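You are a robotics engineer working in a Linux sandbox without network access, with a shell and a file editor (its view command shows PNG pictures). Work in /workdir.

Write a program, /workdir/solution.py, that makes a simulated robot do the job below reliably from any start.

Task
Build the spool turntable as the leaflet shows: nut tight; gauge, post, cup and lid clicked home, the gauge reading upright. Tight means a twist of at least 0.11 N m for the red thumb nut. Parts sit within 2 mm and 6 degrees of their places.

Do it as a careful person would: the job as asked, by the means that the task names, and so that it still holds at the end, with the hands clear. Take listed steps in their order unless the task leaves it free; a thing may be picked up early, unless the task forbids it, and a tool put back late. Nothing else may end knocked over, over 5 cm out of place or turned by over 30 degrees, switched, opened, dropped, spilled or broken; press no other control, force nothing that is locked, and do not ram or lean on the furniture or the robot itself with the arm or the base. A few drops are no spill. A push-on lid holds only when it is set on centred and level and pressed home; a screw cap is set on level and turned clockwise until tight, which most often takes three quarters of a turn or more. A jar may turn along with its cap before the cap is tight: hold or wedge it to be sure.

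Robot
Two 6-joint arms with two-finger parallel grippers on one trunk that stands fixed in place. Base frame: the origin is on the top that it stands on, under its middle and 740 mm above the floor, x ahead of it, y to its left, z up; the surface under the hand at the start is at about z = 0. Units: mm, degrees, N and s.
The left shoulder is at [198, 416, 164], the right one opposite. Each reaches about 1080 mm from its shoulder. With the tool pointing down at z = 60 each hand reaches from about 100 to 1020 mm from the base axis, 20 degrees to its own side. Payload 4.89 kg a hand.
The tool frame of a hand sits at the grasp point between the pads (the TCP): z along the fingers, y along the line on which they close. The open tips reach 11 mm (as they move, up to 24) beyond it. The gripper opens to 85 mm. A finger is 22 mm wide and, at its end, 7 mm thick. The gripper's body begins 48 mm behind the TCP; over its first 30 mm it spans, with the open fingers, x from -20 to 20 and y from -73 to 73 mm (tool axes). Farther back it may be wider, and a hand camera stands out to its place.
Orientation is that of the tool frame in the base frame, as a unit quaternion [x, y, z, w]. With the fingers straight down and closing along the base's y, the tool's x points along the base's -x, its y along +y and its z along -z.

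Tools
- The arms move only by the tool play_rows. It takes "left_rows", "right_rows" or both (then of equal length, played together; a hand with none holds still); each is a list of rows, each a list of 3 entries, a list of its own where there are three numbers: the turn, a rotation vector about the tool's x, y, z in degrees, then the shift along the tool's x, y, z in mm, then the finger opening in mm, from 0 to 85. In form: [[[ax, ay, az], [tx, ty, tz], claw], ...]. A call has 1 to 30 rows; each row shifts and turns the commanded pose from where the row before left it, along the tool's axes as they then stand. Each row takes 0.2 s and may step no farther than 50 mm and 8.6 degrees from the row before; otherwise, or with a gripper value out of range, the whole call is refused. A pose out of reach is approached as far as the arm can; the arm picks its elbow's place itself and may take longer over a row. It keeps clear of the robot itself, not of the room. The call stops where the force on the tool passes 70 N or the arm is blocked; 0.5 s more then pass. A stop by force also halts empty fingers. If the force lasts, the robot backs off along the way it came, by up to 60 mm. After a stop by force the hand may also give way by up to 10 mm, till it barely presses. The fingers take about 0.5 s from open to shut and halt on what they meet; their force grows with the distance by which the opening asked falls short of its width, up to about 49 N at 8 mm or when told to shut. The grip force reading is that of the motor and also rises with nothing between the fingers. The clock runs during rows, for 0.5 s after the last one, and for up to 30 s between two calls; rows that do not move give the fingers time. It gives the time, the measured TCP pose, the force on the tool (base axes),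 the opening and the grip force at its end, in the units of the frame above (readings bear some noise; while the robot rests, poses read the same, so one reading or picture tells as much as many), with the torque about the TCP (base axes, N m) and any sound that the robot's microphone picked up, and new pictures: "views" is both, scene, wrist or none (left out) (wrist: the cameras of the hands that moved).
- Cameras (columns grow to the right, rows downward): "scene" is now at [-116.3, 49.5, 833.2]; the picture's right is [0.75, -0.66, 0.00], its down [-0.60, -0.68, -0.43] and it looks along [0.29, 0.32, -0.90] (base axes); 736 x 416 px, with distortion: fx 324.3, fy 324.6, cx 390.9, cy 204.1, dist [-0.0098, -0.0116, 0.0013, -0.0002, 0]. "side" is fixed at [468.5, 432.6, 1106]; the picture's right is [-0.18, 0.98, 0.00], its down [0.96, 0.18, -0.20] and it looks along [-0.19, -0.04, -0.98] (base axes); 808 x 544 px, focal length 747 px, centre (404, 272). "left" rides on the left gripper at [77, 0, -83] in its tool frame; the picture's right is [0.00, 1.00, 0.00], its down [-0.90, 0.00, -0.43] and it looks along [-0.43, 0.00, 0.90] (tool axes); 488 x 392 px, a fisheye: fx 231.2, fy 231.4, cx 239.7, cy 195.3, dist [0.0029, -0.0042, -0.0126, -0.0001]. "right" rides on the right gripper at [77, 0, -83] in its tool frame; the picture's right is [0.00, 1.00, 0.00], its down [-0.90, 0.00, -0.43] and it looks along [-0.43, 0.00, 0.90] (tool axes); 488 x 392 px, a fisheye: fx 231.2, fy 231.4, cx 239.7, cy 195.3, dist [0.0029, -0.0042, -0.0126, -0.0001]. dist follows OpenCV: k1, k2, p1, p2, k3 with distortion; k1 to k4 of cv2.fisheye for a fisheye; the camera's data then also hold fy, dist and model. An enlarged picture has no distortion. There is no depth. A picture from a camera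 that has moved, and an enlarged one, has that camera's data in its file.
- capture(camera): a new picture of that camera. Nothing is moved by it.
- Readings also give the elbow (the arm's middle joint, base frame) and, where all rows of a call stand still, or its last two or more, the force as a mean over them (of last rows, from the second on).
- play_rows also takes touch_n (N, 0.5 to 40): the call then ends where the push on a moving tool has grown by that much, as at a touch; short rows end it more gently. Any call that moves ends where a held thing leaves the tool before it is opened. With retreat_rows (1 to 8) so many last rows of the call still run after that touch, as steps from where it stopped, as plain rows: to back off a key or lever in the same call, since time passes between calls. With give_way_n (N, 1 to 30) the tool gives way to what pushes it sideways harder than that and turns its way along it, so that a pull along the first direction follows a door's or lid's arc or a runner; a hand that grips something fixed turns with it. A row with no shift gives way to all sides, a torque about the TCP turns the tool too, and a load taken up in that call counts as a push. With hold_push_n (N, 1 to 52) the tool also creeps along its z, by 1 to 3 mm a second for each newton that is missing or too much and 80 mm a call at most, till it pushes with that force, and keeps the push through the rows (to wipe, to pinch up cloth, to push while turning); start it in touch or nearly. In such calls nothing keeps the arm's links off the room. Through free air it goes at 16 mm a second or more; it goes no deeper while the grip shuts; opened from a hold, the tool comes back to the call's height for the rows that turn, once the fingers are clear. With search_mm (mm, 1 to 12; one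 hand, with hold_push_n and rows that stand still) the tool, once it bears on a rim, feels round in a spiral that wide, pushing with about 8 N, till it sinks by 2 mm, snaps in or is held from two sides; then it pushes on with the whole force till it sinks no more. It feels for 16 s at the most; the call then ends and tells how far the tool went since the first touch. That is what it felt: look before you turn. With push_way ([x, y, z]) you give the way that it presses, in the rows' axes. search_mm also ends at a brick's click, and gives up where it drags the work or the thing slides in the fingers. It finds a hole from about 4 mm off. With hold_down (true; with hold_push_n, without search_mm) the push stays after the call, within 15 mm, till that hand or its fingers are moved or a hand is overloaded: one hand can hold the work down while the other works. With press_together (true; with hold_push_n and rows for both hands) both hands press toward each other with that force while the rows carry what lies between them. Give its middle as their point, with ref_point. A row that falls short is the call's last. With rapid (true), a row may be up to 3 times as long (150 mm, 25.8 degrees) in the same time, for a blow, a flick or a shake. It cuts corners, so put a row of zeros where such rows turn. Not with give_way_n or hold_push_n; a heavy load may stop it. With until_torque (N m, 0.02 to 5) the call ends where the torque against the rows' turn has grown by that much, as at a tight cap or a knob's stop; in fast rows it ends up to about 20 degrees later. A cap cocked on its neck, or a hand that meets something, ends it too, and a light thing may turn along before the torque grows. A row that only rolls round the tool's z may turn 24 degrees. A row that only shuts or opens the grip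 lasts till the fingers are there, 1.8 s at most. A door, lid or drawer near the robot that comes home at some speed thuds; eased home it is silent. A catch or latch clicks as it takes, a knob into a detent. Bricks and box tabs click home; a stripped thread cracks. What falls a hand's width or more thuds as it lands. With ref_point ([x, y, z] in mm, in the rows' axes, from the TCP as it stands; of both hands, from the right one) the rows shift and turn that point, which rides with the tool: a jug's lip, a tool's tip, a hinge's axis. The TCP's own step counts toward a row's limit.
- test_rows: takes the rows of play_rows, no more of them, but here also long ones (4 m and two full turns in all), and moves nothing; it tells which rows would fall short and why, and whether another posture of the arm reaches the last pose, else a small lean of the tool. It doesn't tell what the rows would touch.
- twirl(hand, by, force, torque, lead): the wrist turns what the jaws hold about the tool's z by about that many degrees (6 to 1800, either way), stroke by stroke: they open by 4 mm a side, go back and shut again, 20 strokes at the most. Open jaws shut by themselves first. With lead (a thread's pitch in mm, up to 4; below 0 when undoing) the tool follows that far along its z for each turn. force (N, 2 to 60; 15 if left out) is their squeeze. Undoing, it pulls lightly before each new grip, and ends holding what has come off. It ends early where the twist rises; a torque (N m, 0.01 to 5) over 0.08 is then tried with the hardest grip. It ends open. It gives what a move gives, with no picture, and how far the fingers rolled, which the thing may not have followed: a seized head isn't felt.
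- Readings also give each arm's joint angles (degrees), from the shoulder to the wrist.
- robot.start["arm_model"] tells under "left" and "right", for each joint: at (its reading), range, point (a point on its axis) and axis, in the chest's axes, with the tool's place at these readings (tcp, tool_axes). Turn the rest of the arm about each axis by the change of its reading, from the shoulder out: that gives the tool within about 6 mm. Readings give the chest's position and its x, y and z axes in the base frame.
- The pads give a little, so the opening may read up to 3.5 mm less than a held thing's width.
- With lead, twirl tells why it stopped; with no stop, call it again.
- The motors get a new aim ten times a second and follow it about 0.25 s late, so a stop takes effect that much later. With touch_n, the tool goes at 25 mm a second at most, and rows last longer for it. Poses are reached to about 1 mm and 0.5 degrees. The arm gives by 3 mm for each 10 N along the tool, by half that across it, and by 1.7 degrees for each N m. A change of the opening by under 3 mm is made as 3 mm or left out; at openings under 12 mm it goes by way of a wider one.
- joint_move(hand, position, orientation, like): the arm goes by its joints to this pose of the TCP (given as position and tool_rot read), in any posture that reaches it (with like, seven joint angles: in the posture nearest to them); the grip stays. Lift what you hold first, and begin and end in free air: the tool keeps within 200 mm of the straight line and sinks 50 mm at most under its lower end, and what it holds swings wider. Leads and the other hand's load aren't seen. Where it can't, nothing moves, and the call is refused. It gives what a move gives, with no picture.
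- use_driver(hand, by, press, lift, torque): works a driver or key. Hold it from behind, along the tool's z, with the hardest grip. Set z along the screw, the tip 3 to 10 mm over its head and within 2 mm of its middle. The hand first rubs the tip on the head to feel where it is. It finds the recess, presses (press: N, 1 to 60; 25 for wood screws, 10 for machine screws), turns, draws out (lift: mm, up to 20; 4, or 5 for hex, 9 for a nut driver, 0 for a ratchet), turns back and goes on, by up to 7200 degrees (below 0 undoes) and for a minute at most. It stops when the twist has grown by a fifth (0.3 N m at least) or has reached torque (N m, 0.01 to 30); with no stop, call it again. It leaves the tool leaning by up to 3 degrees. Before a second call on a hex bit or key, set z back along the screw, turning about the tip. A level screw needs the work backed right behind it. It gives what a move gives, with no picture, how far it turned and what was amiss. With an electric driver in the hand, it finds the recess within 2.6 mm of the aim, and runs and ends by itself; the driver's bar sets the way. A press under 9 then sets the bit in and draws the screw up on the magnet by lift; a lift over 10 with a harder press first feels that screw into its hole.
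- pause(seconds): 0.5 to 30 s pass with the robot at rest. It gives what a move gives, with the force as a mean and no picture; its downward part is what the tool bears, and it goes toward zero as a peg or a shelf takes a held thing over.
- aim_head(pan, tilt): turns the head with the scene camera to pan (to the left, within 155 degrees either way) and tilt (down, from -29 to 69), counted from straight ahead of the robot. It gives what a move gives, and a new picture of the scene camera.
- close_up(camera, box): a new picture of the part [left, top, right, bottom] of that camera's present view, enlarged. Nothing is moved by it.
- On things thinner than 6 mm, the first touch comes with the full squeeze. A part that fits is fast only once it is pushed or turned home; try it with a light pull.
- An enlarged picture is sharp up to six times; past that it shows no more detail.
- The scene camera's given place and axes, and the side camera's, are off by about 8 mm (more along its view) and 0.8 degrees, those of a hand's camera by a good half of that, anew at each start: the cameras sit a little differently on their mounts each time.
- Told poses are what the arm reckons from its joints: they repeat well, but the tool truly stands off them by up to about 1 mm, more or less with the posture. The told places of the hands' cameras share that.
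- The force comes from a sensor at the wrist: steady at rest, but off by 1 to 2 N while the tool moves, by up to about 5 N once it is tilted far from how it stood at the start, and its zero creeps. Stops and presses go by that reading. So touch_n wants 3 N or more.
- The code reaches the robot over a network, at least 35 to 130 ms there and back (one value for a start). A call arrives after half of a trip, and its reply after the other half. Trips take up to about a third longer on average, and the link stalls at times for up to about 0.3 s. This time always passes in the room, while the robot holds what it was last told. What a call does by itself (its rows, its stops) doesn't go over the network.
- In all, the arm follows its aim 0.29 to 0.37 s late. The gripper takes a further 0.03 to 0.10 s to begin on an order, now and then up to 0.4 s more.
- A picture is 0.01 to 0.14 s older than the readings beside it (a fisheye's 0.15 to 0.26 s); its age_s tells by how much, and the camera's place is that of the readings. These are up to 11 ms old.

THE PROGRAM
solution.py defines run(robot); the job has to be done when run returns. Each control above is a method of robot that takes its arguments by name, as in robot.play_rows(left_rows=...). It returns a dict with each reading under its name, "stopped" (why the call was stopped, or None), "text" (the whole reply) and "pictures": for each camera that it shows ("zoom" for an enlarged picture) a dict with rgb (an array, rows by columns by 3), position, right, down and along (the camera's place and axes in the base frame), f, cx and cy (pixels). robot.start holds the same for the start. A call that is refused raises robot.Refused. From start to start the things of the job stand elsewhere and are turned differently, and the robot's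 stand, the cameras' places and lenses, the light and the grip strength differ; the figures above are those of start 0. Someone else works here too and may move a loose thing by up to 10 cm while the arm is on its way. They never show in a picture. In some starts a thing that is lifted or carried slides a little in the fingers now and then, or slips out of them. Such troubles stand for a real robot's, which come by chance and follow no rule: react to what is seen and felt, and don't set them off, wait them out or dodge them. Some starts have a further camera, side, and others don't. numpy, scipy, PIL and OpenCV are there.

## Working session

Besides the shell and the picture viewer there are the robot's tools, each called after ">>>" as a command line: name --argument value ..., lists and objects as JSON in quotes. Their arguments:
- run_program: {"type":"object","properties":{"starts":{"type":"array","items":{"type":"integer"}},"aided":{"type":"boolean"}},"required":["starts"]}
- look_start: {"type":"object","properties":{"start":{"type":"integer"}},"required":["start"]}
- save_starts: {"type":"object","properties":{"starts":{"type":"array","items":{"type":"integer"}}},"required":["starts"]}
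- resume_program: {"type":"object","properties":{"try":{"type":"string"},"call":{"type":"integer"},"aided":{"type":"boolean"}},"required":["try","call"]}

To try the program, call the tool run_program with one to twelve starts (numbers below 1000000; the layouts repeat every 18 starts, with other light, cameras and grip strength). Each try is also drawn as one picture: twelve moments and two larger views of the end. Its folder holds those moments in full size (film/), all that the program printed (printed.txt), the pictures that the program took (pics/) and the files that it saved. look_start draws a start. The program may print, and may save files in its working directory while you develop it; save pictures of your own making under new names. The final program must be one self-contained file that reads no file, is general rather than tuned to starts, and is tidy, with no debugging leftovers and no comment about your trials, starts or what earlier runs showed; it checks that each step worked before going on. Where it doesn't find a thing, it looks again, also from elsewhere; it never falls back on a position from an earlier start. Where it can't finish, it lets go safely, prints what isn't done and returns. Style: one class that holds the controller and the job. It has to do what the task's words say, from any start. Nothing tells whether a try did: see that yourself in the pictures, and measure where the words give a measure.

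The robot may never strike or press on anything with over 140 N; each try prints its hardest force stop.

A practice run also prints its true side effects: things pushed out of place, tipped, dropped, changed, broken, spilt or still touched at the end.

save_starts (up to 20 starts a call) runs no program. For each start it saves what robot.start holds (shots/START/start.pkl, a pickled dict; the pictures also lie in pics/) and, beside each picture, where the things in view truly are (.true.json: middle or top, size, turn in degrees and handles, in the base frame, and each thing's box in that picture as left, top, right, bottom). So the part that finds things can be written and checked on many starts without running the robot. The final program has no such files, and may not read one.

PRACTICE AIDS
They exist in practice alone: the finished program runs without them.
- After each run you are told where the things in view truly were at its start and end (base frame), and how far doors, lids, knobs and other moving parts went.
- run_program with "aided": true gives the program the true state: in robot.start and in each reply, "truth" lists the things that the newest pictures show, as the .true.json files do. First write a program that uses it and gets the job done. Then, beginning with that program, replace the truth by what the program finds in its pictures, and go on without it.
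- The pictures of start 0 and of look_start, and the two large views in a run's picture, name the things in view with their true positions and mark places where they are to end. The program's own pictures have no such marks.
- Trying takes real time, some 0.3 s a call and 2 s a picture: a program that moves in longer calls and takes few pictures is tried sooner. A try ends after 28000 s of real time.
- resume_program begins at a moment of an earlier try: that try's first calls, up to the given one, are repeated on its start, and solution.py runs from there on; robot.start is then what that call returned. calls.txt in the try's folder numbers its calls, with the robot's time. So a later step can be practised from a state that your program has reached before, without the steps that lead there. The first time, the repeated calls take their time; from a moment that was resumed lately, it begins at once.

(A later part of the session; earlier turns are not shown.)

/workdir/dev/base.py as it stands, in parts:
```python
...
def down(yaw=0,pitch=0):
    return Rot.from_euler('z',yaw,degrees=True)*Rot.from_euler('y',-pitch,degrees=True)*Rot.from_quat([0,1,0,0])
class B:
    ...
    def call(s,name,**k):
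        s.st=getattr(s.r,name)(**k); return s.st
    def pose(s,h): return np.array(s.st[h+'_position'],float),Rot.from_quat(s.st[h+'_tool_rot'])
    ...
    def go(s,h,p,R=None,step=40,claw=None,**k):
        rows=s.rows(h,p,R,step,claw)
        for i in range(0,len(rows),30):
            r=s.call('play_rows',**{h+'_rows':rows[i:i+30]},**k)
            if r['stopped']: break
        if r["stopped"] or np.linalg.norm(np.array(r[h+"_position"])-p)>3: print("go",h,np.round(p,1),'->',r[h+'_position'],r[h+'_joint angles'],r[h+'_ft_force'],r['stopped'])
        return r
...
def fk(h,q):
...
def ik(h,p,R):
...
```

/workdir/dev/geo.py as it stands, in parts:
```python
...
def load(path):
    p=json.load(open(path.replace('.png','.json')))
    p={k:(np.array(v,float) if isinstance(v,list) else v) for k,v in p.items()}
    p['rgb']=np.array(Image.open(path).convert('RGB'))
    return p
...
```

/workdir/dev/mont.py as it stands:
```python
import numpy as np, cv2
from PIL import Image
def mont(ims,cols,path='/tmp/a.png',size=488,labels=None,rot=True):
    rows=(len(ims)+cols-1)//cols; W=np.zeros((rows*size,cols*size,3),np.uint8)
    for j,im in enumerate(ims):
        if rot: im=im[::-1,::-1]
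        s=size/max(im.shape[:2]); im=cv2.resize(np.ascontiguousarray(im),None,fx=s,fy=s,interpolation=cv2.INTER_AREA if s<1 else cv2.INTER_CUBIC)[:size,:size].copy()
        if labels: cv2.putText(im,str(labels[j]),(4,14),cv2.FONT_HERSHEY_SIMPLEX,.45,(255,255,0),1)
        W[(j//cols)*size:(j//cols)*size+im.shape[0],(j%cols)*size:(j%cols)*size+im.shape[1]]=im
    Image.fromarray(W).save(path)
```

```bash
cd /workdir; ls runs/006_start0 runs/007_start0; python3 -c "
import json
d=json.load(open('runs/006_start0/reach.json'))
import re
for x in d:
    if x[2] in (-60,0,60,90,-90,180) and x[1]==20:
        m=re.search(r'row 3: (.*?); short by ([\d.]+)',x[4]); print(x[:4],m.groups() if m else x[4][:100])
" | head -60; tail -25 runs/006_start0/solution.py; tail -22 runs/007_start0/solution.py
```

```text
runs/006_start0:
calls.txt
film
film.png
pics
printed.txt
reach.json
solution.py

runs/007_start0:
calls.txt
film
film.png
pics
printed.txt
reach.json
solution.py
[1, 20, -90, -45] ("the arm would meet the robot's body", '137.0')
[1, 20, -90, -30] ("the arm would meet the robot's body", '161.0')
[1, 20, -90, -15] ("the arm would meet the robot's body", '175.0')
[1, 20, -90, 0] ("the arm would meet the robot's body", '175.0')
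[1, 20, -90, 15] ("the arm would meet the robot's body", '155.0')
[1, 20, -90, 30] ("the arm would meet the robot's body", '120.0')
[1, 20, -60, -45] ("the arm would meet the robot's body", '65.0')
[1, 20, -60, -30] ("the arm would meet the robot's body", '97.0')
[1, 20, -60, -15] ("the arm would meet the robot's body", '140.0')
[1, 20, -60, 0] ("the arm would meet the robot's body", '175.0')
[1, 20, -60, 15] ("the arm would meet the robot's body", '202.0')
[1, 20, -60, 30] ("the arm would meet the robot's body", '216.0')
[1, 20, 0, -45] ("the arm would meet the robot's body", '17.0')
[1, 20, 0, -30] ("the arm would meet the robot's body", '41.0')
[1, 20, 0, -15] ("the arm would meet the robot's body", '99.0')
[1, 20, 0, 0] ("the arm would meet the robot's body", '175.0')
[1, 20, 0, 15] ("the arm would meet the robot's body", '247.0')
[1, 20, 0, 30] ("the arm would meet the robot's body", '316.0')
[1, 20, 60, -45] ("the arm would meet the robot's body", '83.0')
[1, 20, 60, -30] ("the arm would meet the robot's body", '112.0')
[1, 20, 60, -15] ("the arm would meet the robot's body", '134.0')
[1, 20, 60, 0] ("the arm would meet the robot's body", '175.0')
[1, 20, 60, 15] ("the arm would meet the robot's body", '209.0')
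[1, 20, 60, 30] ("the arm would meet the robot's body", '237.0')
[1, 20, 90, -45] ("the arm would meet the robot's body", '129.0')
[1, 20, 90, -30] ("the arm would meet the robot's body", '134.0')
[1, 20, 90, -15] ("the arm would meet the robot's body", '155.0')
[1, 20, 90, 0] ("the arm would meet the robot's body", '175.0')
[1, 20, 90, 15] ("the arm would meet the robot's body", '175.0')
[1, 20, 90, 30] ("the arm would meet the robot's body", '161.0')
[-1, 20, 60, -45] left hand would fall short: row 2, 3 (row 2: joint 4 at its end (1 is at the shoulder); short by 2.0
[-1, 20, 60, -30] ("the arm would meet the robot's body", '113.0')
[-1, 20, 60, -15] ("the arm would meet the robot's body", '129.0')
[-1, 20, 60, 0] ("the arm would meet the robot's body", '136.0')
[-1, 20, 60, 15] ("the arm would meet the robot's body", '120.0')
[-1, 20, 60, 30] ("the arm would meet the robot's body", '125.0')
[-1, 20, 90, -45] ("the arm would meet the robot's body", '135.0')
[-1, 20, 90, -30] ("the arm would meet the robot's body", '134.0')
[-1, 20, 90, -15] ("the arm would meet the robot's body", '127.0')
[-1, 20, 90, 0] ("the arm would meet the robot's body", '109.0')
[-1, 20, 90, 15] ("the arm would meet the robot's body", '89.0')
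[-1, 20, 90, 30] ("the arm would meet the robot's body", '91.0')
[-1, 20, -90, -45] ("the arm would meet the robot's body", '91.0')
[-1, 20, -90, -30] ("the arm would meet the robot's body", '91.0')
[-1, 20, -90, -15] ("the arm would meet the robot's body", '89.0')
[-1, 20, -90, 0] ("the arm would meet the robot's body", '106.0')
[-1, 20, -90, 15] ("the arm would meet the robot's body", '117.0')
[-1, 20, -90, 30] ("the arm would meet the robot's body", '117.0')
[-1, 20, -60, -45] ("the arm would meet the robot's body", '65.0')
[-1, 20, -60, -30] ("the arm would meet the robot's body", '73.0')
[-1, 20, -60, -15] ("the arm would meet the robot's body", '81.0')
[-1, 20, -60, 0] ("the arm would meet the robot's body", '113.0')
[-1, 20, -60, 15] ("the arm would meet the robot's body", '146.0')
[-1, 20, -60, 30] ("the arm would meet the robot's body", '166.0')
[-1, 20, 0, -45] left hand would fall short: row 2, 3 (row 2: joint 4 at its end (1 is at the shoulder); short by 1.0
[-1, 20, 0, -30] ("the arm would meet the robot's body", '41.0')
[-1, 20, 0, -15] ("the arm would meet the robot's body", '74.0')
[-1, 20, 0, 0] ("the arm would meet the robot's body", '103.0')
[-1, 20, 0, 15] ("the arm would meet the robot's body", '155.0')
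[-1, 20, 0, 30] ("the arm would meet the robot's body", '219.0')
            q=np.degrees([-m*th,q2,0,q4,ph+q2+q4,q6,q7]); q[0]=(q[0]+180)%360-180;q[1]=(q[1]+180)%360-180; q[4]=(q[4]+76)%360-76
            if abs(q[0])<170 and -95<q[1]<112 and 2<q[3]<164 and -66<q[4]<273 and abs(q[6])<175: out.append((back,flip,q))
    return out
import json,re
def run(robot):
    b=B(robot); out=[]
    az=40; e=np.array([np.cos(np.radians(az)),np.sin(np.radians(az)),0]); o=np.array([60,420,0.])
    b.go('right',[450,-300,330],down(0))
    for flip in (1,-1):
        p=o+e*380+[0,0,250]; R=down(az if flip>0 else az+180)
        if flip<0: p=o+e*300+[0,0,140]
        qs=[q for bk,f,q in ik('left',p,R) if not bk and f==flip]; print(qs)
        try:
            r=b.call('joint_move',hand='left',position=p.tolist(),orientation=R.as_quat().tolist(),like=qs[0].tolist()); print(r['text'])
        except robot.Refused as ex:
            print(ex); continue
        p0,R0=b.pose('left'); y0=az if flip>0 else az+180
        for z in (20,80):
            for dy in range(-150,181,30):
                for pitch in (-45,-30,-15,0,15,30):
                    R1=down(y0+dy); R2=down(y0+dy,pitch); p1=o+e*(420 if flip>0 else 300)+[0,0,z]; p2=o+e*80+[0,0,z]
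                    rows=[[[0,0,-dy],R0.inv().apply(p1-p0).tolist(),40],[(R1.inv()*R2).as_rotvec(degrees=True).tolist(),[0,0,0],40],[[0,0,0],R2.inv().apply(p2-p1).tolist(),40]]
                    t=robot.test_rows(left_rows=rows)['text']
                    out.append([flip,z,(y0+dy-az+180)%360-180,pitch,t])
    json.dump(out,open('reach.json','w'))
            if abs(c)>1: continue
            q4=np.arccos(c); q2=np.arctan2(s,hh)-np.arctan2(392*np.sin(q4),425+392*c)
            q7=-m*np.arctan2(np.cross(-u,M[:,0])@d,-u@M[:,0])
            q=np.degrees([-m*th,q2,0,q4,ph+q2+q4,q6,q7]); q[0]=(q[0]+180)%360-180;q[1]=(q[1]+180)%360-180; q[4]=(q[4]+76)%360-76
            if abs(q[0])<170 and -95<q[1]<112 and 2<q[3]<164 and -66<q[4]<273 and abs(q[6])<175: out.append((back,flip,q))
    return out
import json,re
def run(robot):
    b=B(robot); out=[]
    for q in ([-130,-20,0,110,90,90,0],[-168,-20,0,110,90,90,0]):
        p,R,_=fk('left',q)
        r=b.call('joint_move',hand='left',position=p.tolist(),orientation=Rot.from_matrix(R).as_quat().tolist(),like=q); print(r['left_joint angles'],r['left_position'],r['time_s'])
    robot.aim_head(pan=45,tilt=60)
    b.go('right',[400,150,200],down(60))
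    p0,R0=b.pose('right')
    for y in (280,340,400,440,470,500,550):
        for x in (60,110,160,190,220,260,310,360):
            for pitch in (0,12,25):
                az=np.degrees(np.arctan2(y+420,x-60)); R=down(az,pitch); p1=np.array([x+150,y-80,100]); p2=np.array([x,y,50])
                rows=[[(R0.inv()*R).as_rotvec(degrees=True).tolist(),R0.inv().apply(p1-p0).tolist(),40],[[0,0,0],R.inv().apply(p2-p1).tolist(),40]]
                out.append([x,y,pitch,robot.test_rows(right_rows=rows)['text']])
    json.dump(out,open('reach.json','w'))
```

```bash
cd /workdir; cat > /tmp/r.py <<'E'
import sys,json,re; sys.path.insert(0,'/workdir/dev')
from base import *
np.set_printoptions(precision=0,suppress=True,linewidth=200)
def seg(P,a,b):
    t=np.clip((P-a)@(b-a)/((b-a)@(b-a)),0,1); return np.linalg.norm(P-a-t[...,None]*(b-a),axis=-1)
d=json.load(open('runs/006_start0/reach.json')); az=40; e=np.array([np.cos(np.radians(az)),np.sin(np.radians(az)),0]); o=np.array([60,420,0.])
print('z dy pitch r | q2 q4 q5 q6 q7| cam:col,sh,up,fore | body(60-140): col,sh,up | wrist3: col sh up| w1: col sh up')
for f,z,dy,pitch,t in d:
    m=re.search(r'row 3: (.*?); short by ([\d.]+)',t)
    if f<0 or not m or abs(dy)>90 or pitch>0 or 'row 2' in t or 'row 1' in t: continue
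    r=80+float(m.group(2)); p=o+e*r+[0,0,z]; R=down(az+dy,pitch)
    s=[q for b,fl,q in ik('left',p,R) if not b and fl>0]
    if not s: print(z,dy,pitch,r,'noik'); continue
    q=s[0]; _,M,L=fk('left',q); O=o+[0,0,164]; n=L['n']
    links=[(o,O),(O,O+138*n),(O+138*n,L['el']+138*n)]
    cam=p+M@[77,0,-83]; body=p-np.linspace(60,140,9)[:,None]*M[:,2]; w3=p-np.linspace(140,242,9)[:,None]*M[:,2]; w1=L['w1']+np.linspace(0,134,9)[:,None]*n
    print(z,dy,pitch,r,q[[1,3,4,5,6]],np.array([seg(cam,*l) for l in links+[(L['el'],L['w1'])]]),*[np.array([seg(X,*l).min() for l in links]) for X in (body,w3,w1)],m.group(1)[:22])
E
python3 /tmp/r.py
```

```text
z dy pitch r | q2 q4 q5 q6 q7| cam:col,sh,up,fore | body(60-140): col,sh,up | wrist3: col sh up| w1: col sh up
20 -90 -45 217.0 [  6. 159. 156. 134. -77.] [217. 219. 275. 108.] [221. 234. 246.] [239. 234. 237.] [149. 149. 138.] the arm would meet the
20 -90 -30 241.0 [ -2. 160. 159. 120. -94.] [242. 245. 287. 145.] [243. 238. 244.] [251. 236. 236.] [148. 148. 136.] the arm would meet the
20 -90 -15 255.0 [ -10.  159.  154.  104. -107.] [260. 263. 287. 185.] [255. 234. 235.] [258. 232. 233.] [150. 150. 139.] the arm would meet the
20 -90 0 255.0 [ -17.  159.  142.   90. -122.] [266. 265. 274. 223.] [255. 217. 217.] [255. 217. 217.] [153. 153. 141.] the arm would meet the
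20 -60 -45 145.0 [ -4. 157. 124. 126. -47.] [147. 150. 208. 106.] [170. 196. 214.] [213. 204. 214.] [169. 169. 156.] the arm would meet the
20 -60 -30 177.0 [-12. 159. 134. 117. -64.] [166. 169. 219. 128.] [194. 203. 210.] [220. 204. 210.] [152. 152. 140.] the arm would meet the
20 -60 -15 220.0 [-16. 159. 141. 105. -79.] [199. 203. 234. 161.] [228. 215. 217.] [240. 215. 217.] [153. 153. 141.] the arm would meet the
20 -60 0 255.0 [-17. 159. 142.  90. -92.] [227. 228. 242. 197.] [255. 217. 217.] [255. 217. 217.] [153. 153. 141.] the arm would meet the
20 -30 -45 121.0 [ -4. 153. 112. 117. -31.] [125. 126. 169. 130.] [159. 182. 200.] [213. 199. 206.] [190. 190. 175.] the arm would meet the
20 -30 -30 133.0 [-19. 159. 119. 112. -45.] [112. 114. 161. 137.] [160. 169. 177.] [197. 173. 179.] [151. 151. 139.] the arm would meet the
20 -30 -15 192.0 [-21. 159. 130. 102. -54.] [149. 150. 180. 157.] [206. 193. 195.] [224. 194. 196.] [152. 152. 140.] the arm would meet the
20 -30 0 255.0 [-17. 159. 142.  90. -62.] [192. 190. 204. 184.] [255. 217. 217.] [255. 217. 217.] [153. 153. 141.] the arm would meet the
20 0 -45 97.0 [ -8. 155. 106. 111. -22.] [101.  93. 128. 150.] [139. 158. 171.] [196. 176. 180.] [182. 182. 168.] the arm would meet the
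20 0 -30 121.0 [-22. 159. 111. 106. -30.] [ 96.  87. 121. 155.] [151. 153. 160.] [191. 161. 164.] [156. 156. 144.] the arm would meet the
20 0 -15 179.0 [-24. 159. 122.  98. -33.] [126. 114. 133. 170.] [195. 177. 178.] [215. 179. 180.] [152. 152. 140.] the arm would meet the
20 0 0 255.0 [-17. 159. 142.  90. -32.] [178. 163. 169. 188.] [255. 217. 217.] [255. 217. 217.] [153. 153. 141.] the arm would meet the
20 30 -45 121.0 [ -5. 152. 103. 101. -11.] [125.  93. 106. 178.] [159. 161. 166.] [213. 185. 186.] [201. 201. 185.] the arm would meet the
20 30 -30 157.0 [-15. 154. 110.  96. -11.] [136.  96. 103. 188.] [184. 171. 172.] [220. 185. 185.] [185. 185. 171.] the arm would meet the
20 30 -15 197.0 [-22. 157. 121.  92.  -9.] [153. 110. 112. 198.] [211. 185. 185.] [229. 189. 189.] [165. 165. 152.] the arm would meet the
20 30 0 255.0 [-17. 159. 142.  90.  -2.] [192. 153. 153. 208.] [255. 217. 217.] [255. 217. 217.] [153. 153. 141.] the arm would meet the
20 60 -45 163.0 [ -4. 151. 101.  89.   1.] [165.  95.  95. 212.] [188. 163. 163.] [229. 190. 190.] [210. 210. 193.] the arm would meet the
20 60 -30 192.0 [-14. 153. 109.  86.   7.] [181. 101. 101. 222.] [209. 175. 175.] [235. 189. 189.] [190. 190. 175.] the arm would meet the
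20 60 -15 214.0 [-22. 157. 121.  86.  15.] [193. 113. 113. 229.] [222. 183. 183.] [234. 187. 187.] [163. 163. 150.] the arm would meet the
20 60 0 255.0 [-17. 159. 142.  90.  28.] [227. 164. 164. 235.] [255. 217. 217.] [255. 217. 217.] [153. 153. 141.] the arm would meet the
20 90 -45 209.0 [ -8. 154. 103.  75.  15.] [209. 101. 101. 246.] [213. 158. 158.] [231. 174. 174.] [188. 188. 173.] the arm would meet the
20 90 -30 214.0 [-21. 158. 110.  77.  24.] [215. 105. 105. 251.] [216. 157. 157.] [225. 164. 164.] [161. 161. 149.] the arm would meet the
20 90 -15 235.0 [-23. 159. 124.  80.  41.] [241. 144. 144. 261.] [236. 182. 182.] [238. 184. 184.] [152. 152. 140.] the arm would meet the
20 90 0 255.0 [-17. 159. 142.  90.  58.] [266. 197. 197. 262.] [255. 217. 217.] [255. 217. 217.] [153. 153. 141.] the arm would meet the
80 -90 -45 179.0 [-21. 159. 127. 134. -75.] [181. 181. 245. 106.] [184. 188. 209.] [205. 195. 208.] [153. 153. 141.] the arm would meet the
80 -90 -30 201.0 [-30. 159. 131. 120. -94.] [204. 204. 253. 146.] [203. 197. 207.] [216. 199. 207.] [153. 153. 141.] the arm would meet the
80 -90 -15 205.0 [ -41.  159.  123.  104. -112.] [212. 211. 238. 190.] [206. 181. 185.] [214. 184. 187.] [155. 155. 143.] the arm would meet the
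80 -90 0 192.0 [ -54.  158.  104.   90. -134.] [207. 191. 200. 235.] [192. 138. 138.] [200. 148. 149.] [162. 162. 150.] the arm would meet the
80 -60 -45 142.0 [-19. 152. 104. 126. -47.] [147. 147. 205. 107.] [167. 170. 201.] [210. 197. 207.] [201. 201. 185.] the arm would meet the
80 -60 -30 141.0 [-37. 157. 108. 118. -66.] [133. 133. 193. 128.] [158. 154. 172.] [190. 169. 177.] [169. 169. 156.] the arm would meet the
80 -60 -15 168.0 [-47. 158. 110. 105. -85.] [150. 148. 190. 164.] [176. 154. 160.] [196. 163. 166.] [162. 162. 150.] the arm would meet the
80 -60 0 209.0 [ -46.  157.  110.   90. -100.] [183. 174. 191. 204.] [209. 160. 160.] [216. 170. 170.] [169. 169. 156.] the arm would meet the
80 -30 -45 126.0 [-16. 148.  94. 117. -31.] [133. 130. 172. 130.] [164. 162. 184.] [218. 200. 206.] [229. 229. 209.] the arm would meet the
80 -30 -30 129.0 [-33. 153.  99. 112. -45.] [111. 109. 158. 137.] [156. 145. 162.] [196. 172. 177.] [193. 193. 178.] the arm would meet the
80 -30 -15 167.0 [-41. 155. 106. 103. -58.] [125. 120. 158. 157.] [181. 157. 162.] [206. 173. 175.] [182. 182. 168.] the arm would meet the
80 -30 0 208.0 [-47. 157. 110.  90. -70.] [146. 133. 153. 186.] [208. 159. 159.] [215. 169. 169.] [169. 169. 156.] the arm would meet the
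80 0 -45 109.0 [-18. 148.  89. 110. -21.] [117. 104. 133. 153.] [151. 139. 154.] [209. 183. 187.] [229. 229. 209.] the arm would meet the
80 0 -30 130.0 [-31. 151.  94. 105. -29.] [108.  92. 124. 157.] [160. 139. 149.] [203. 173. 176.] [209. 209. 192.] the arm would meet the
80 0 -15 159.0 [-42. 154.  99.  99. -36.] [107.  86. 113. 167.] [175. 141. 145.] [202. 164. 165.] [188. 188. 173.] the arm would meet the
80 0 0 195.0 [-52. 157. 105.  90. -43.] [118.  86. 103. 184.] [195. 142. 142.] [203. 152. 152.] [163. 163. 151.] the arm would meet the
80 30 -45 135.0 [-14. 145.  86. 100. -10.] [142. 106. 114. 183.] [173. 145. 149.] [227. 194. 195.] [248. 248. 225.] the arm would meet the
80 30 -30 150.0 [-28. 149.  92.  97. -12.] [131.  87.  96. 186.] [177. 140. 143.] [217. 179. 180.] [222. 222. 203.] the arm would meet the
80 30 -15 192.0 [-34. 151. 102.  93. -10.] [149.  97.  99. 197.] [206. 165. 165.] [230. 190. 190.] [208. 208. 191.] the arm would meet the
80 30 0 226.0 [-40. 155. 115.  90.  -6.] [164. 105. 106. 204.] [226. 182. 182.] [233. 190. 190.] [178. 178. 164.] the arm would meet the
80 60 -45 155.0 [-17. 146.  84.  90.   0.] [160.  87.  87. 209.] [180. 127. 127.] [222. 177. 177.] [238. 238. 217.] the arm would meet the
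80 60 -30 186.0 [-26. 148.  92.  87.   6.] [177.  92.  92. 220.] [203. 145. 145.] [232. 185. 185.] [228. 228. 208.] the arm would meet the
80 60 -15 209.0 [-34. 151. 102.  86.  14.] [189.  99.  99. 228.] [217. 163. 163.] [235. 188. 188.] [207. 207. 190.] the arm would meet the
80 60 0 221.0 [-42. 156. 114.  90.  23.] [194. 108. 108. 230.] [221. 176. 176.] [228. 184. 184.] [175. 175. 162.] the arm would meet the
80 90 -45 221.0 [-18. 147.  87.  74.  17.] [223. 115. 115. 250.] [225. 142. 142.] [243. 182. 182.] [231. 231. 211.] the arm would meet the
80 90 -30 220.0 [-31. 151.  93.  76.  26.] [223. 111. 111. 253.] [222. 142. 142.] [234. 173. 173.] [210. 210. 193.] the arm would meet the
80 90 -15 209.0 [-44. 154.  98.  81.  34.] [216. 102. 102. 254.] [210. 138. 138.] [218. 160. 160.] [187. 187. 172.] the arm would meet the
80 90 0 194.0 [-53. 157. 104.  90.  46.] [209. 101. 101. 252.] [194. 140. 140.] [202. 151. 151.] [163. 163. 150.] the arm would meet the
```

```bash
cd /workdir; python3 - <<'E'
import sys,pickle; sys.path.insert(0,'dev')
from mont import mont
A=pickle.load(open('runs/012_start0/views.pkl','rb')); B=pickle.load(open('runs/013_start0/views.pkl','rb'))
ims=[A[i]['pic']['rgb'] for i in (41,42,9,2)]+[B[i]['pic']['rgb'] for i in (0,4,18,20,26,28,30,34)]
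mont(ims,4,size=480,rot=False)
E
```

```text
(no output)
```

View /tmp/a.png

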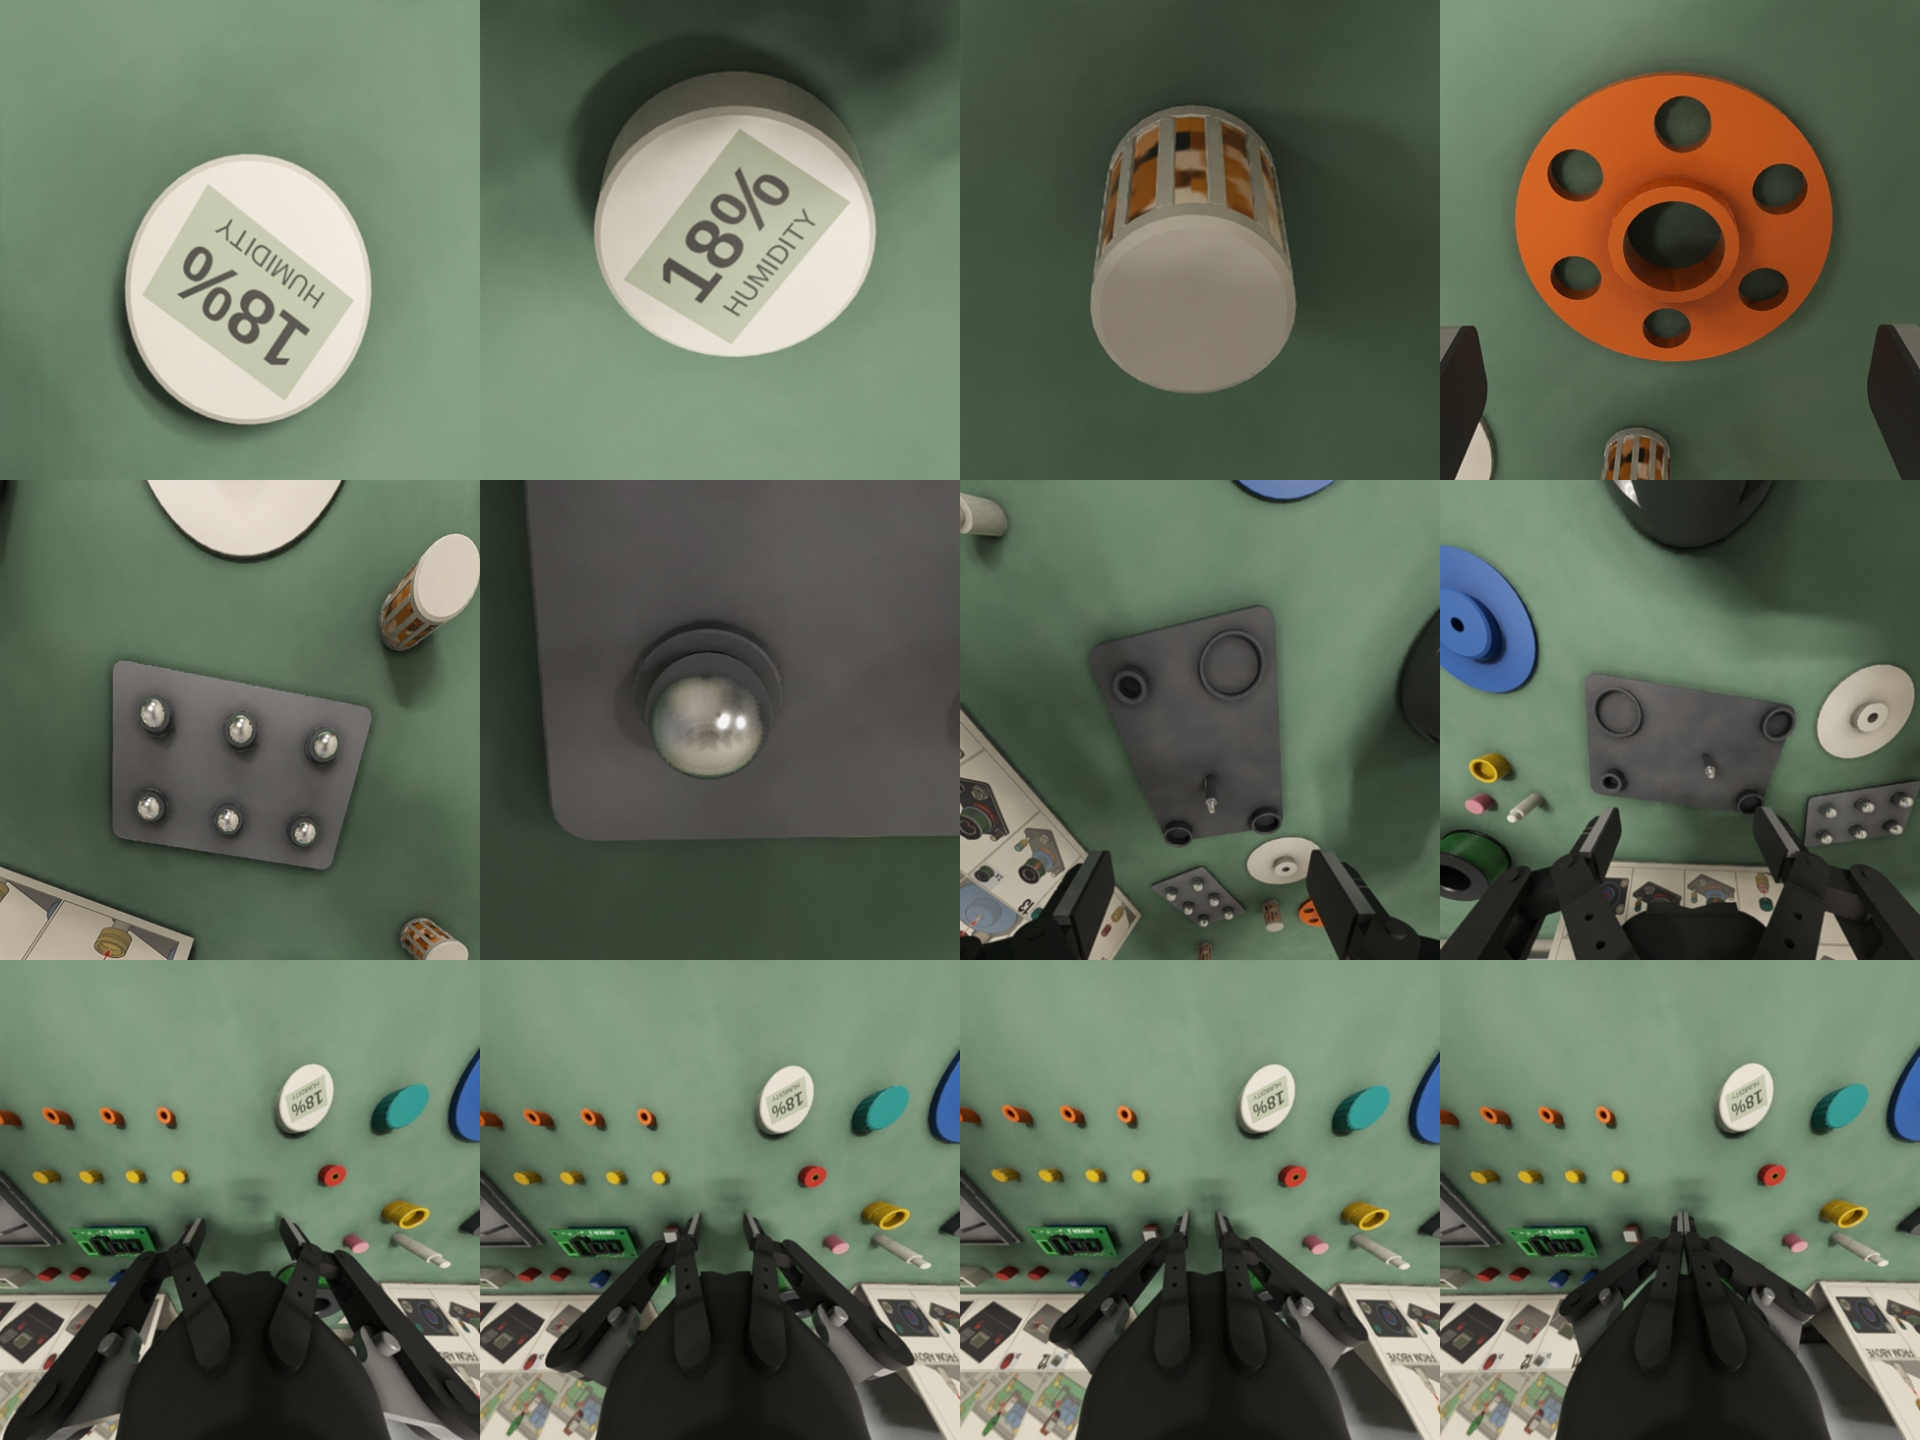

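```bash
cd /workdir; cat > /tmp/r.py <<'E'
import sys,json,re; sys.path.insert(0,'/workdir/dev')
from base import *
np.set_printoptions(precision=0,suppress=True,linewidth=200)
def seg(P,a,b):
    t=np.clip((P-a)@(b-a)/((b-a)@(b-a)),0,1); return np.linalg.norm(P-a-t[...,None]*(b-a),axis=-1)
d=json.load(open('runs/007_start0/reach.json'))
for x,y,pitch,t in d:
    if y>470 or pitch>12: continue
    az=np.degrees(np.arctan2(y+420,x-60)); R=down(az,pitch); p1=np.array([x+150,y-80,100]); p2=np.array([x,y,50.])
    m=re.search(r'row 2: (.*?); short by ([\d.]+)',t)
    if m: p2=p2+(p1-p2)/np.linalg.norm(p1-p2)*float(m.group(2))
    if not m and x>190: continue
    s=[q for b,fl,q in ik('right',p2,R) if not b and fl>0]
    if not s: continue
    q=s[0]; _,M,L=fk('right',q); O=np.array([60,-420,164.]); n=L['n']
    up=np.linspace(O+138*n,L['el']+138*n,60); fo=np.linspace(L['el'],L['w1'],60)
    print(x,y,pitch,p2,q[[0,1,3]],'el',L['el']+138*n,'up-mast',np.hypot(up[:,0]+160,up[:,1]).min().round(),'grip-col',np.hypot(p2[0]-60,p2[1]-420).round(),m.group(1)[:40] if m else 'ok')
E
python3 /tmp/r.py
```

```text
60 280 0 [ 60. 280.  50.] [79. 37. 85.] el [ -26. -142.  503.] up-mast 195.0 grip-col 140.0 ok
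60 280 12 [ 60. 280.  50.] [78. 34. 96.] el [ -26. -160.  517.] up-mast 209.0 grip-col 140.0 ok
110 280 0 [110. 280.  50.] [75. 37. 85.] el [  -6. -135.  502.] up-mast 205.0 grip-col 149.0 ok
110 280 12 [110. 280.  50.] [74. 34. 96.] el [  -7. -154.  516.] up-mast 217.0 grip-col 149.0 ok
160 280 0 [160. 280.  50.] [71. 38. 84.] el [  15. -128.  499.] up-mast 217.0 grip-col 172.0 ok
160 280 12 [160. 280.  50.] [70. 35. 95.] el [  12. -146.  514.] up-mast 226.0 grip-col 172.0 ok
190 280 0 [190. 280.  50.] [69. 39. 83.] el [  28. -123.  496.] up-mast 225.0 grip-col 191.0 ok
190 280 12 [190. 280.  50.] [68. 35. 94.] el [  25. -142.  512.] up-mast 233.0 grip-col 191.0 ok
60 340 0 [125. 305.  72.] [74. 39. 78.] el [  -0. -125.  494.] up-mast 203.0 grip-col 132.0 the arm would meet the other arm
60 340 12 [112. 312.  67.] [74. 36. 89.] el [  -5. -142.  507.] up-mast 210.0 grip-col 120.0 the arm would meet the other arm
110 340 0 [158. 314.  66.] [72. 41. 76.] el [  15. -112.  485.] up-mast 208.0 grip-col 144.0 the arm would meet the robot's body
110 340 12 [159. 314.  66.] [71. 37. 87.] el [  13. -134.  504.] up-mast 219.0 grip-col 145.0 the arm would meet the robot's body
160 340 0 [185. 327.  58.] [70. 44. 72.] el [ 29. -98. 472.] up-mast 212.0 grip-col 155.0 the arm would meet the robot's body
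160 340 12 [185. 327.  58.] [69. 39. 84.] el [  26. -119.  492.] up-mast 220.0 grip-col 155.0 the arm would meet the robot's body
190 340 0 [193. 338.  51.] [70. 46. 70.] el [ 34. -87. 461.] up-mast 213.0 grip-col 156.0 the arm would meet the robot's body
190 340 12 [190. 340.  50.] [70. 42. 82.] el [  29. -107.  481.] up-mast 217.0 grip-col 153.0 ok
60 400 0 [172. 340.  87.] [72. 43. 68.] el [ 21. -99. 473.] up-mast 207.0 grip-col 137.0 the arm would meet the robot's body
60 400 12 [172. 340.  87.] [70. 39. 80.] el [  20. -123.  496.] up-mast 218.0 grip-col 137.0 the arm would meet the robot's body
110 400 0 [195. 354.  78.] [70. 46. 64.] el [ 34. -84. 457.] up-mast 211.0 grip-col 151.0 the arm would meet the robot's body
110 400 12 [195. 355.  78.] [69. 42. 77.] el [  31. -108.  482.] up-mast 219.0 grip-col 150.0 the arm would meet the robot's body
160 400 0 [205. 376.  65.] [70. 50. 59.] el [ 41. -65. 435.] up-mast 212.0 grip-col 151.0 the arm would meet the robot's body
160 400 12 [202. 377.  64.] [70. 45. 72.] el [ 37. -88. 462.] up-mast 216.0 grip-col 149.0 the arm would meet the robot's body
190 400 0 [212. 388.  57.] [70. 53. 55.] el [ 46. -55. 421.] up-mast 213.0 grip-col 155.0 the arm would meet the robot's body
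190 400 12 [212. 388.  57.] [69. 47. 70.] el [ 42. -78. 451.] up-mast 217.0 grip-col 155.0 the arm would meet the robot's body
60 440 0 [201. 365.  97.] [70. 47. 60.] el [ 36. -80. 453.] up-mast 212.0 grip-col 151.0 the arm would meet the other arm
60 440 12 [196. 367.  95.] [69. 42. 73.] el [  32. -105.  480.] up-mast 219.0 grip-col 146.0 the arm would meet the other arm
110 440 0 [211. 386.  84.] [70. 51. 54.] el [ 44. -61. 430.] up-mast 212.0 grip-col 154.0 the arm would meet the robot's body
110 440 12 [207. 388.  82.] [69. 46. 69.] el [ 39. -86. 461.] up-mast 217.0 grip-col 151.0 the arm would meet the robot's body
160 440 0 [218. 409.  69.] [70. 56. 48.] el [ 50. -42. 402.] up-mast 212.0 grip-col 159.0 the arm would meet the robot's body
160 440 12 [218. 409.  69.] [69. 50. 63.] el [ 46. -68. 439.] up-mast 217.0 grip-col 159.0 the arm would meet the robot's body
190 440 0 [220. 424.  60.] [70. 59. 43.] el [ 53. -30. 382.] up-mast 211.0 grip-col 161.0 the arm would meet the robot's body
190 440 12 [220. 424.  60.] [70. 52. 60.] el [ 48. -57. 424.] up-mast 215.0 grip-col 161.0 the arm would meet the robot's body
220 440 0 [226. 437.  52.] [70. 62. 38.] el [ 58. -19. 362.] up-mast 211.0 grip-col 167.0 the arm would meet the robot's body
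60 470 0 [ 60. 470.  50.] [81. 67. 29.] el [-18. -14. 333.] up-mast 143.0 grip-col 50.0 ok
60 470 12 [210. 390. 100.] [69. 45. 67.] el [ 40. -89. 464.] up-mast 219.0 grip-col 153.0 the arm would meet the other arm
110 470 0 [216. 414.  85.] [70. 56. 45.] el [ 49. -42. 402.] up-mast 211.0 grip-col 156.0 the arm would meet the other arm
110 470 12 [214. 414.  85.] [69. 49. 61.] el [ 44. -69. 440.] up-mast 216.0 grip-col 154.0 the arm would meet the other arm
160 470 0 [222. 437.  71.] [70. 62. 36.] el [ 55. -22. 367.] up-mast 210.0 grip-col 163.0 the arm would meet the robot's body
160 470 12 [220. 438.  70.] [70. 54. 55.] el [ 49. -50. 415.] up-mast 214.0 grip-col 161.0 the arm would meet the robot's body
190 470 0 [237. 445.  66.] [70. 64. 32.] el [ 63. -13. 348.] up-mast 214.0 grip-col 178.0 the arm would meet the robot's body
190 470 12 [215. 457.  58.] [71. 57. 50.] el [ 48. -37. 393.] up-mast 208.0 grip-col 159.0 the arm would meet the robot's body
220 470 0 [250. 454.  60.] [69. 68. 26.] el [ 71.  -4. 326.] up-mast 217.0 grip-col 193.0 the arm would meet the robot's body
260 470 0 [270. 465.  53.] [68. 73. 15.] el [ 83.  10. 285.] up-mast 222.0 grip-col 215.0 the arm would meet the robot's body
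```

```bash
cd /workdir; cp dev/base.py solution.py; cat >> solution.py <<'E'
import json,re
def run(robot):
    b=B(robot); out=[]
    for az in (120,145):
        p=np.array([60+480*np.cos(np.radians(az)),420+480*np.sin(np.radians(az)),330]); R=down(az)
        q=[q for bk,f,q in ik('left',p,R) if not bk and f>0][0]
        r=b.call('joint_move',hand='left',position=p.tolist(),orientation=R.as_quat().tolist(),like=q.tolist()); print(r['left_joint angles'],r['left_position'],r['time_s'])
    b.go('right',[400,150,200],down(60))
    p0,R0=b.pose('right')
    for z in (40,110):
      for a in (-90,-60,-30,0,15):
        for yaw in (-30,0,30,60,90,120,150,180,210):
            e=np.array([np.cos(np.radians(a)),np.sin(np.radians(a)),0]); o=np.array([60,420,z])
            R=down(yaw); p1=o+e*(260 if a<10 else 210); p2=o+e*90
            Rm=down((yaw+60)/2)
            rows=[[(R0.inv()*Rm).as_rotvec(degrees=True).tolist(),[0,0,0],40],[(Rm.inv()*R).as_rotvec(degrees=True).tolist(),Rm.inv().apply(p1-p0).tolist(),40],[[0,0,0],R.inv().apply(p2-p1).tolist(),40]]
            out.append(['col',z,a,yaw,p1.tolist(),p2.tolist(),robot.test_rows(right_rows=rows)['text']])
      for x in (220,240,260,290,330,380):
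        for pitch in (0,10,20):
            R=down(75,pitch); p1=np.array([x,330,z]); p2=np.array([x,600,z])
            if x<250: R=down(130,0) if pitch==10 else down(170,0) if pitch==20 else R
            rows=[[[0,0,0],[0,0,0],40],[(R0.inv()*R).as_rotvec(degrees=True).tolist(),R0.inv().apply(p1-p0).tolist(),40],[[0,0,0],R.inv().apply(p2-p1).tolist(),40]]
            out.append(['far',z,x,pitch,p1.tolist(),p2.tolist(),robot.test_rows(right_rows=rows)['text']])
    json.dump(out,open('reach.json','w'))
E
```

```text
(no output)
```

>>> run_program --starts '[0]'

```text
start 0: the program ran to its end; ended at 26 s after 129 calls; force stops 0; side effects: none; picture: runs/015_start0/film.png
truly, at the start (base frame, mm): turntable base middle [312.0, 419.0, 31.0], turned -98.0 degrees; race disc middle [270.0, 618.0, 7.0], turned -88.0 degrees; ball cage middle [221.0, 767.0, 7.0], turned -84.0 degrees; spool platter middle [191.0, 222.0, 10.0], turned -85.0 degrees; sample spool middle [484.0, 95.0, 22.0], turned -75.0 degrees; steel ball middle [375.0, 704.0, 13.0], turned -79.0 degrees; steel ball middle [384.0, 658.0, 13.0], turned -79.0 degrees; steel ball middle [393.0, 613.0, 13.0], turned -79.0 degrees; steel ball middle [421.0, 712.0, 13.0], turned -79.0 degrees; steel ball middle [429.0, 667.0, 13.0], turned -79.0 degrees; steel ball middle [438.0, 622.0, 13.0], turned -79.0 degrees; felt plug middle [382.0, 150.0, 9.0], turned -109.0 degrees; desiccant pod middle [310.0, 719.0, 20.0], turned -82.0 degrees; desiccant pod middle [458.0, 822.0, 20.0], turned -83.0 degrees; red thumb nut middle [280.0, 80.0, 7.0], turned -100.0 degrees; wiper post middle [379.0, 221.0, 24.0], turned -108.0 degrees
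truly, at the end (base frame, mm): turntable base middle [312.0, 419.0, 31.0], turned -98.0 degrees; race disc middle [270.0, 618.0, 7.0], turned -88.0 degrees; ball cage middle [221.0, 767.0, 7.0], turned -84.0 degrees; spool platter middle [191.0, 222.0, 10.0], turned -85.0 degrees; sample spool middle [484.0, 95.0, 22.0], turned -75.0 degrees; steel ball middle [375.0, 704.0, 13.0], turned -79.0 degrees; steel ball middle [384.0, 658.0, 13.0], turned -79.0 degrees; steel ball middle [393.0, 613.0, 13.0], turned -79.0 degrees; steel ball middle [421.0, 712.0, 13.0], turned -79.0 degrees; steel ball middle [429.0, 667.0, 13.0], turned -79.0 degrees; steel ball middle [438.0, 622.0, 13.0], turned -79.0 degrees; felt plug middle [382.0, 150.0, 9.0], turned -109.0 degrees; desiccant pod middle [310.0, 719.0, 20.0], turned -82.0 degrees; desiccant pod middle [458.0, 822.0, 20.0], turned -83.0 degrees; red thumb nut middle [280.0, 80.0, 7.0], turned -100.0 degrees; wiper post middle [379.0, 221.0, 24.0], turned -108.0 degrees
[-136.4, -4.2, 0.0, 96.4, 92.1, 89.9, -16.0] [-180.4, 834.8, 330.5] 2.4
[-161.3, -4.0, 0.0, 96.4, 92.2, 89.8, -16.4] [-333.8, 695.2, 329.8] 3.9
```

```bash
cd /workdir; cat > /tmp/r.py <<'E'
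import sys,json,re; sys.path.insert(0,'/workdir/dev')
from base import *
np.set_printoptions(precision=0,suppress=True,linewidth=200)
d=json.load(open('runs/015_start0/reach.json')); last=None
for k,z,a,b,p1,p2,t in d:
    p1=np.array(p1);p2=np.array(p2)
    m=re.search(r'row 3: (.*?); short by ([\d.]+)',t); bad='row 2' in t or 'row 1' in t
    if m: p2=p2+(p1-p2)/np.linalg.norm(p1-p2)*float(m.group(2))
    if k=='col':
        if last!=(z,a): print('\nz',z,'dir',a,end=': '); last=(z,a)
        print(f"{(b-a+180)%360-180}:{np.hypot(p2[0]-60,p2[1]-420):.0f}{'!' if bad else ''}{(m.group(1).split()[-1][0] if m else '-')}",end=' ')
    else:
        R=down(75,b)
        if a<250: R=down(130,0) if b==10 else down(170,0) if b==20 else R
        s=[q for bk,fl,q in ik('right',p2,R) if not bk and fl>0]
        print('\nfar',z,a,b,p2,'r',np.hypot(p2[0]-60,p2[1]+420).round(),bad,m.group(1) if m else t[:80],end=' ')
        if s: q=s[0]; _,M,L=fk('right',q); print(q[[0,1,3]],L['el']+138*L['n'],end='')
E
python3 /tmp/r.py
```

```text
z 40 dir -90: 60:159b 90:172b 120:168b 150:135a -180:130a -150:134a -120:160b -90:172b -60:168b 
z 40 dir -60: 30:156a 60:167b 90:175b 120:159b 150:133a -180:131a -150:131a -120:168b -90:175b 
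z 40 dir -30: 0:178a 30:158a 60:155b 90:170b 120:167b 150:135a -180:134a -150:132a -120:155b 
z 40 dir 0: -30:171a 0:182a 30:160a 60:164b 90:172b 120:154b 150:142a -180:142a -150:139a 
z 40 dir 15: -45:90!- -15:90!- 15:90!- 45:90!- 75:90!- 105:90!- 135:90!- 165:90!- -165:90!- 
far 40 220 0 [220. 378.  40.] r 814.0 False the arm would meet the robot's body [69. 52. 59.] [ 51. -56. 423.]
far 40 220 10 [220. 431.  40.] r 866.0 False the arm would meet the robot's body [70. 61. 41.] [ 55. -22. 368.]
far 40 220 20 [220. 431.  40.] r 866.0 False the arm would meet the robot's body [70. 61. 41.] [ 55. -22. 368.]
far 40 240 0 [240. 445.  40.] r 884.0 False the arm would meet the robot's body [70. 65. 34.] [ 66. -10. 342.]
far 40 240 10 [240. 445.  40.] r 884.0 False the arm would meet the robot's body [70. 65. 34.] [ 66. -10. 342.]
far 40 240 20 [240. 445.  40.] r 884.0 False the arm would meet the robot's body [70. 65. 34.] [ 66. -10. 342.]
far 40 260 0 [260. 459.  40.] r 901.0 False the arm would meet the robot's body [69. 70. 23.] [ 77.   3. 307.]
far 40 260 10 [260. 489.  40.] r 931.0 False the arm would meet the robot's body [69. 68. 32.] [ 72.  -3. 325.]
far 40 260 20 [260. 513.  40.] r 954.0 False the arm would meet the robot's body [69. 66. 39.] [ 68.  -8. 336.]
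far 40 290 0 [290. 469.  40.] r 918.0 False the arm is stretched 
far 40 290 10 [290. 509.  40.] r 957.0 False the arm is stretched [68. 77. 12.] [ 89.  16. 257.]
far 40 290 20 [290. 537.  40.] r 984.0 False the arm would meet the robot's body [68. 74. 23.] [ 84.  10. 282.]
far 40 330 0 [330. 459.  40.] r 920.0 False joint 3 at its end (1 is at the shoulder) 
far 40 330 10 [330. 504.  40.] r 963.0 False joint 3 at its end (1 is at the shoulder) 
far 40 330 20 [330. 544.  40.] r 1001.0 False joint 3 at its end (1 is at the shoulder) 
far 40 380 0 [380. 442.  40.] r 919.0 False joint 3 at its end (1 is at the shoulder) 
far 40 380 10 [380. 488.  40.] r 963.0 False joint 3 at its end (1 is at the shoulder) 
far 40 380 20 [380. 529.  40.] r 1001.0 False joint 3 at its end (1 is at the shoulder) 
z 110 dir -90: 60:143a 90:151a 120:143a 150:119a -180:119a -150:118a -120:143a -90:151a -60:143a 
z 110 dir -60: 30:138a 60:146a 90:152a 120:143a 150:123a -180:123a -150:121a -120:146a -90:152a 
z 110 dir -30: 0:168a 30:142a 60:148a 90:155a 120:144a 150:132a -180:132a -150:126a -120:148a 
z 110 dir 0: -30:171a 0:179a 30:152a 60:158a 90:162a 120:147a 150:143a -180:143a -150:138a 
z 110 dir 15: -45:90!- -15:90!- 15:90!- 45:90!- 75:90!- 105:90!- 135:90!- 165:90!- -165:90!- 
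far 110 220 0 [220. 413. 110.] r 848.0 False the arm would meet the other arm [70. 55. 43.] [ 50. -45. 406.]
far 110 220 10 [220. 439. 110.] r 874.0 False the arm would meet the robot's body [71. 61. 32.] [ 53. -23. 370.]
far 110 220 20 [220. 439. 110.] r 874.0 False the arm would meet the robot's body [71. 61. 32.] [ 53. -23. 370.]
far 110 240 0 [240. 448. 110.] r 886.0 False the arm would meet the robot's body [70. 65. 24.] [ 65. -12. 345.]
far 110 240 10 [240. 448. 110.] r 886.0 False the arm would meet the robot's body [70. 65. 24.] [ 65. -12. 345.]
far 110 240 20 [240. 448. 110.] r 886.0 False the arm would meet the robot's body [70. 65. 24.] [ 65. -12. 345.]
far 110 260 0 [260. 458. 110.] r 900.0 False the arm would meet the robot's body [69. 71. 12.] [ 78.   4. 303.]
far 110 260 10 [260. 493. 110.] r 935.0 False the arm would meet the robot's body [69. 67. 22.] [ 71.  -4. 328.]
far 110 260 20 [260. 521. 110.] r 962.0 False the arm would meet the other arm [70. 65. 31.] [ 65. -11. 344.]
far 110 290 0 [290. 457. 110.] r 907.0 False joint 3 at its end (1 is at the shoulder) 
far 110 290 10 [290. 504. 110.] r 952.0 False joint 3 at its end (1 is at the shoulder) 
far 110 290 20 [290. 539. 110.] r 986.0 False the arm would meet the robot's body [68. 74. 13.] [ 84.  10. 283.]
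far 110 330 0 [330. 446. 110.] r 907.0 False joint 3 at its end (1 is at the shoulder) 
far 110 330 10 [330. 492. 110.] r 951.0 False joint 3 at its end (1 is at the shoulder) 
far 110 330 20 [330. 536. 110.] r 993.0 False joint 3 at its end (1 is at the shoulder) 
far 110 380 0 [380. 429. 110.] r 907.0 False joint 3 at its end (1 is at the shoulder) 
far 110 380 10 [380. 476. 110.] r 951.0 False joint 3 at its end (1 is at the shoulder) 
far 110 380 20 [380. 520. 110.] r 993.0 False joint 3 at its end (1 is at the shoulder) 
```

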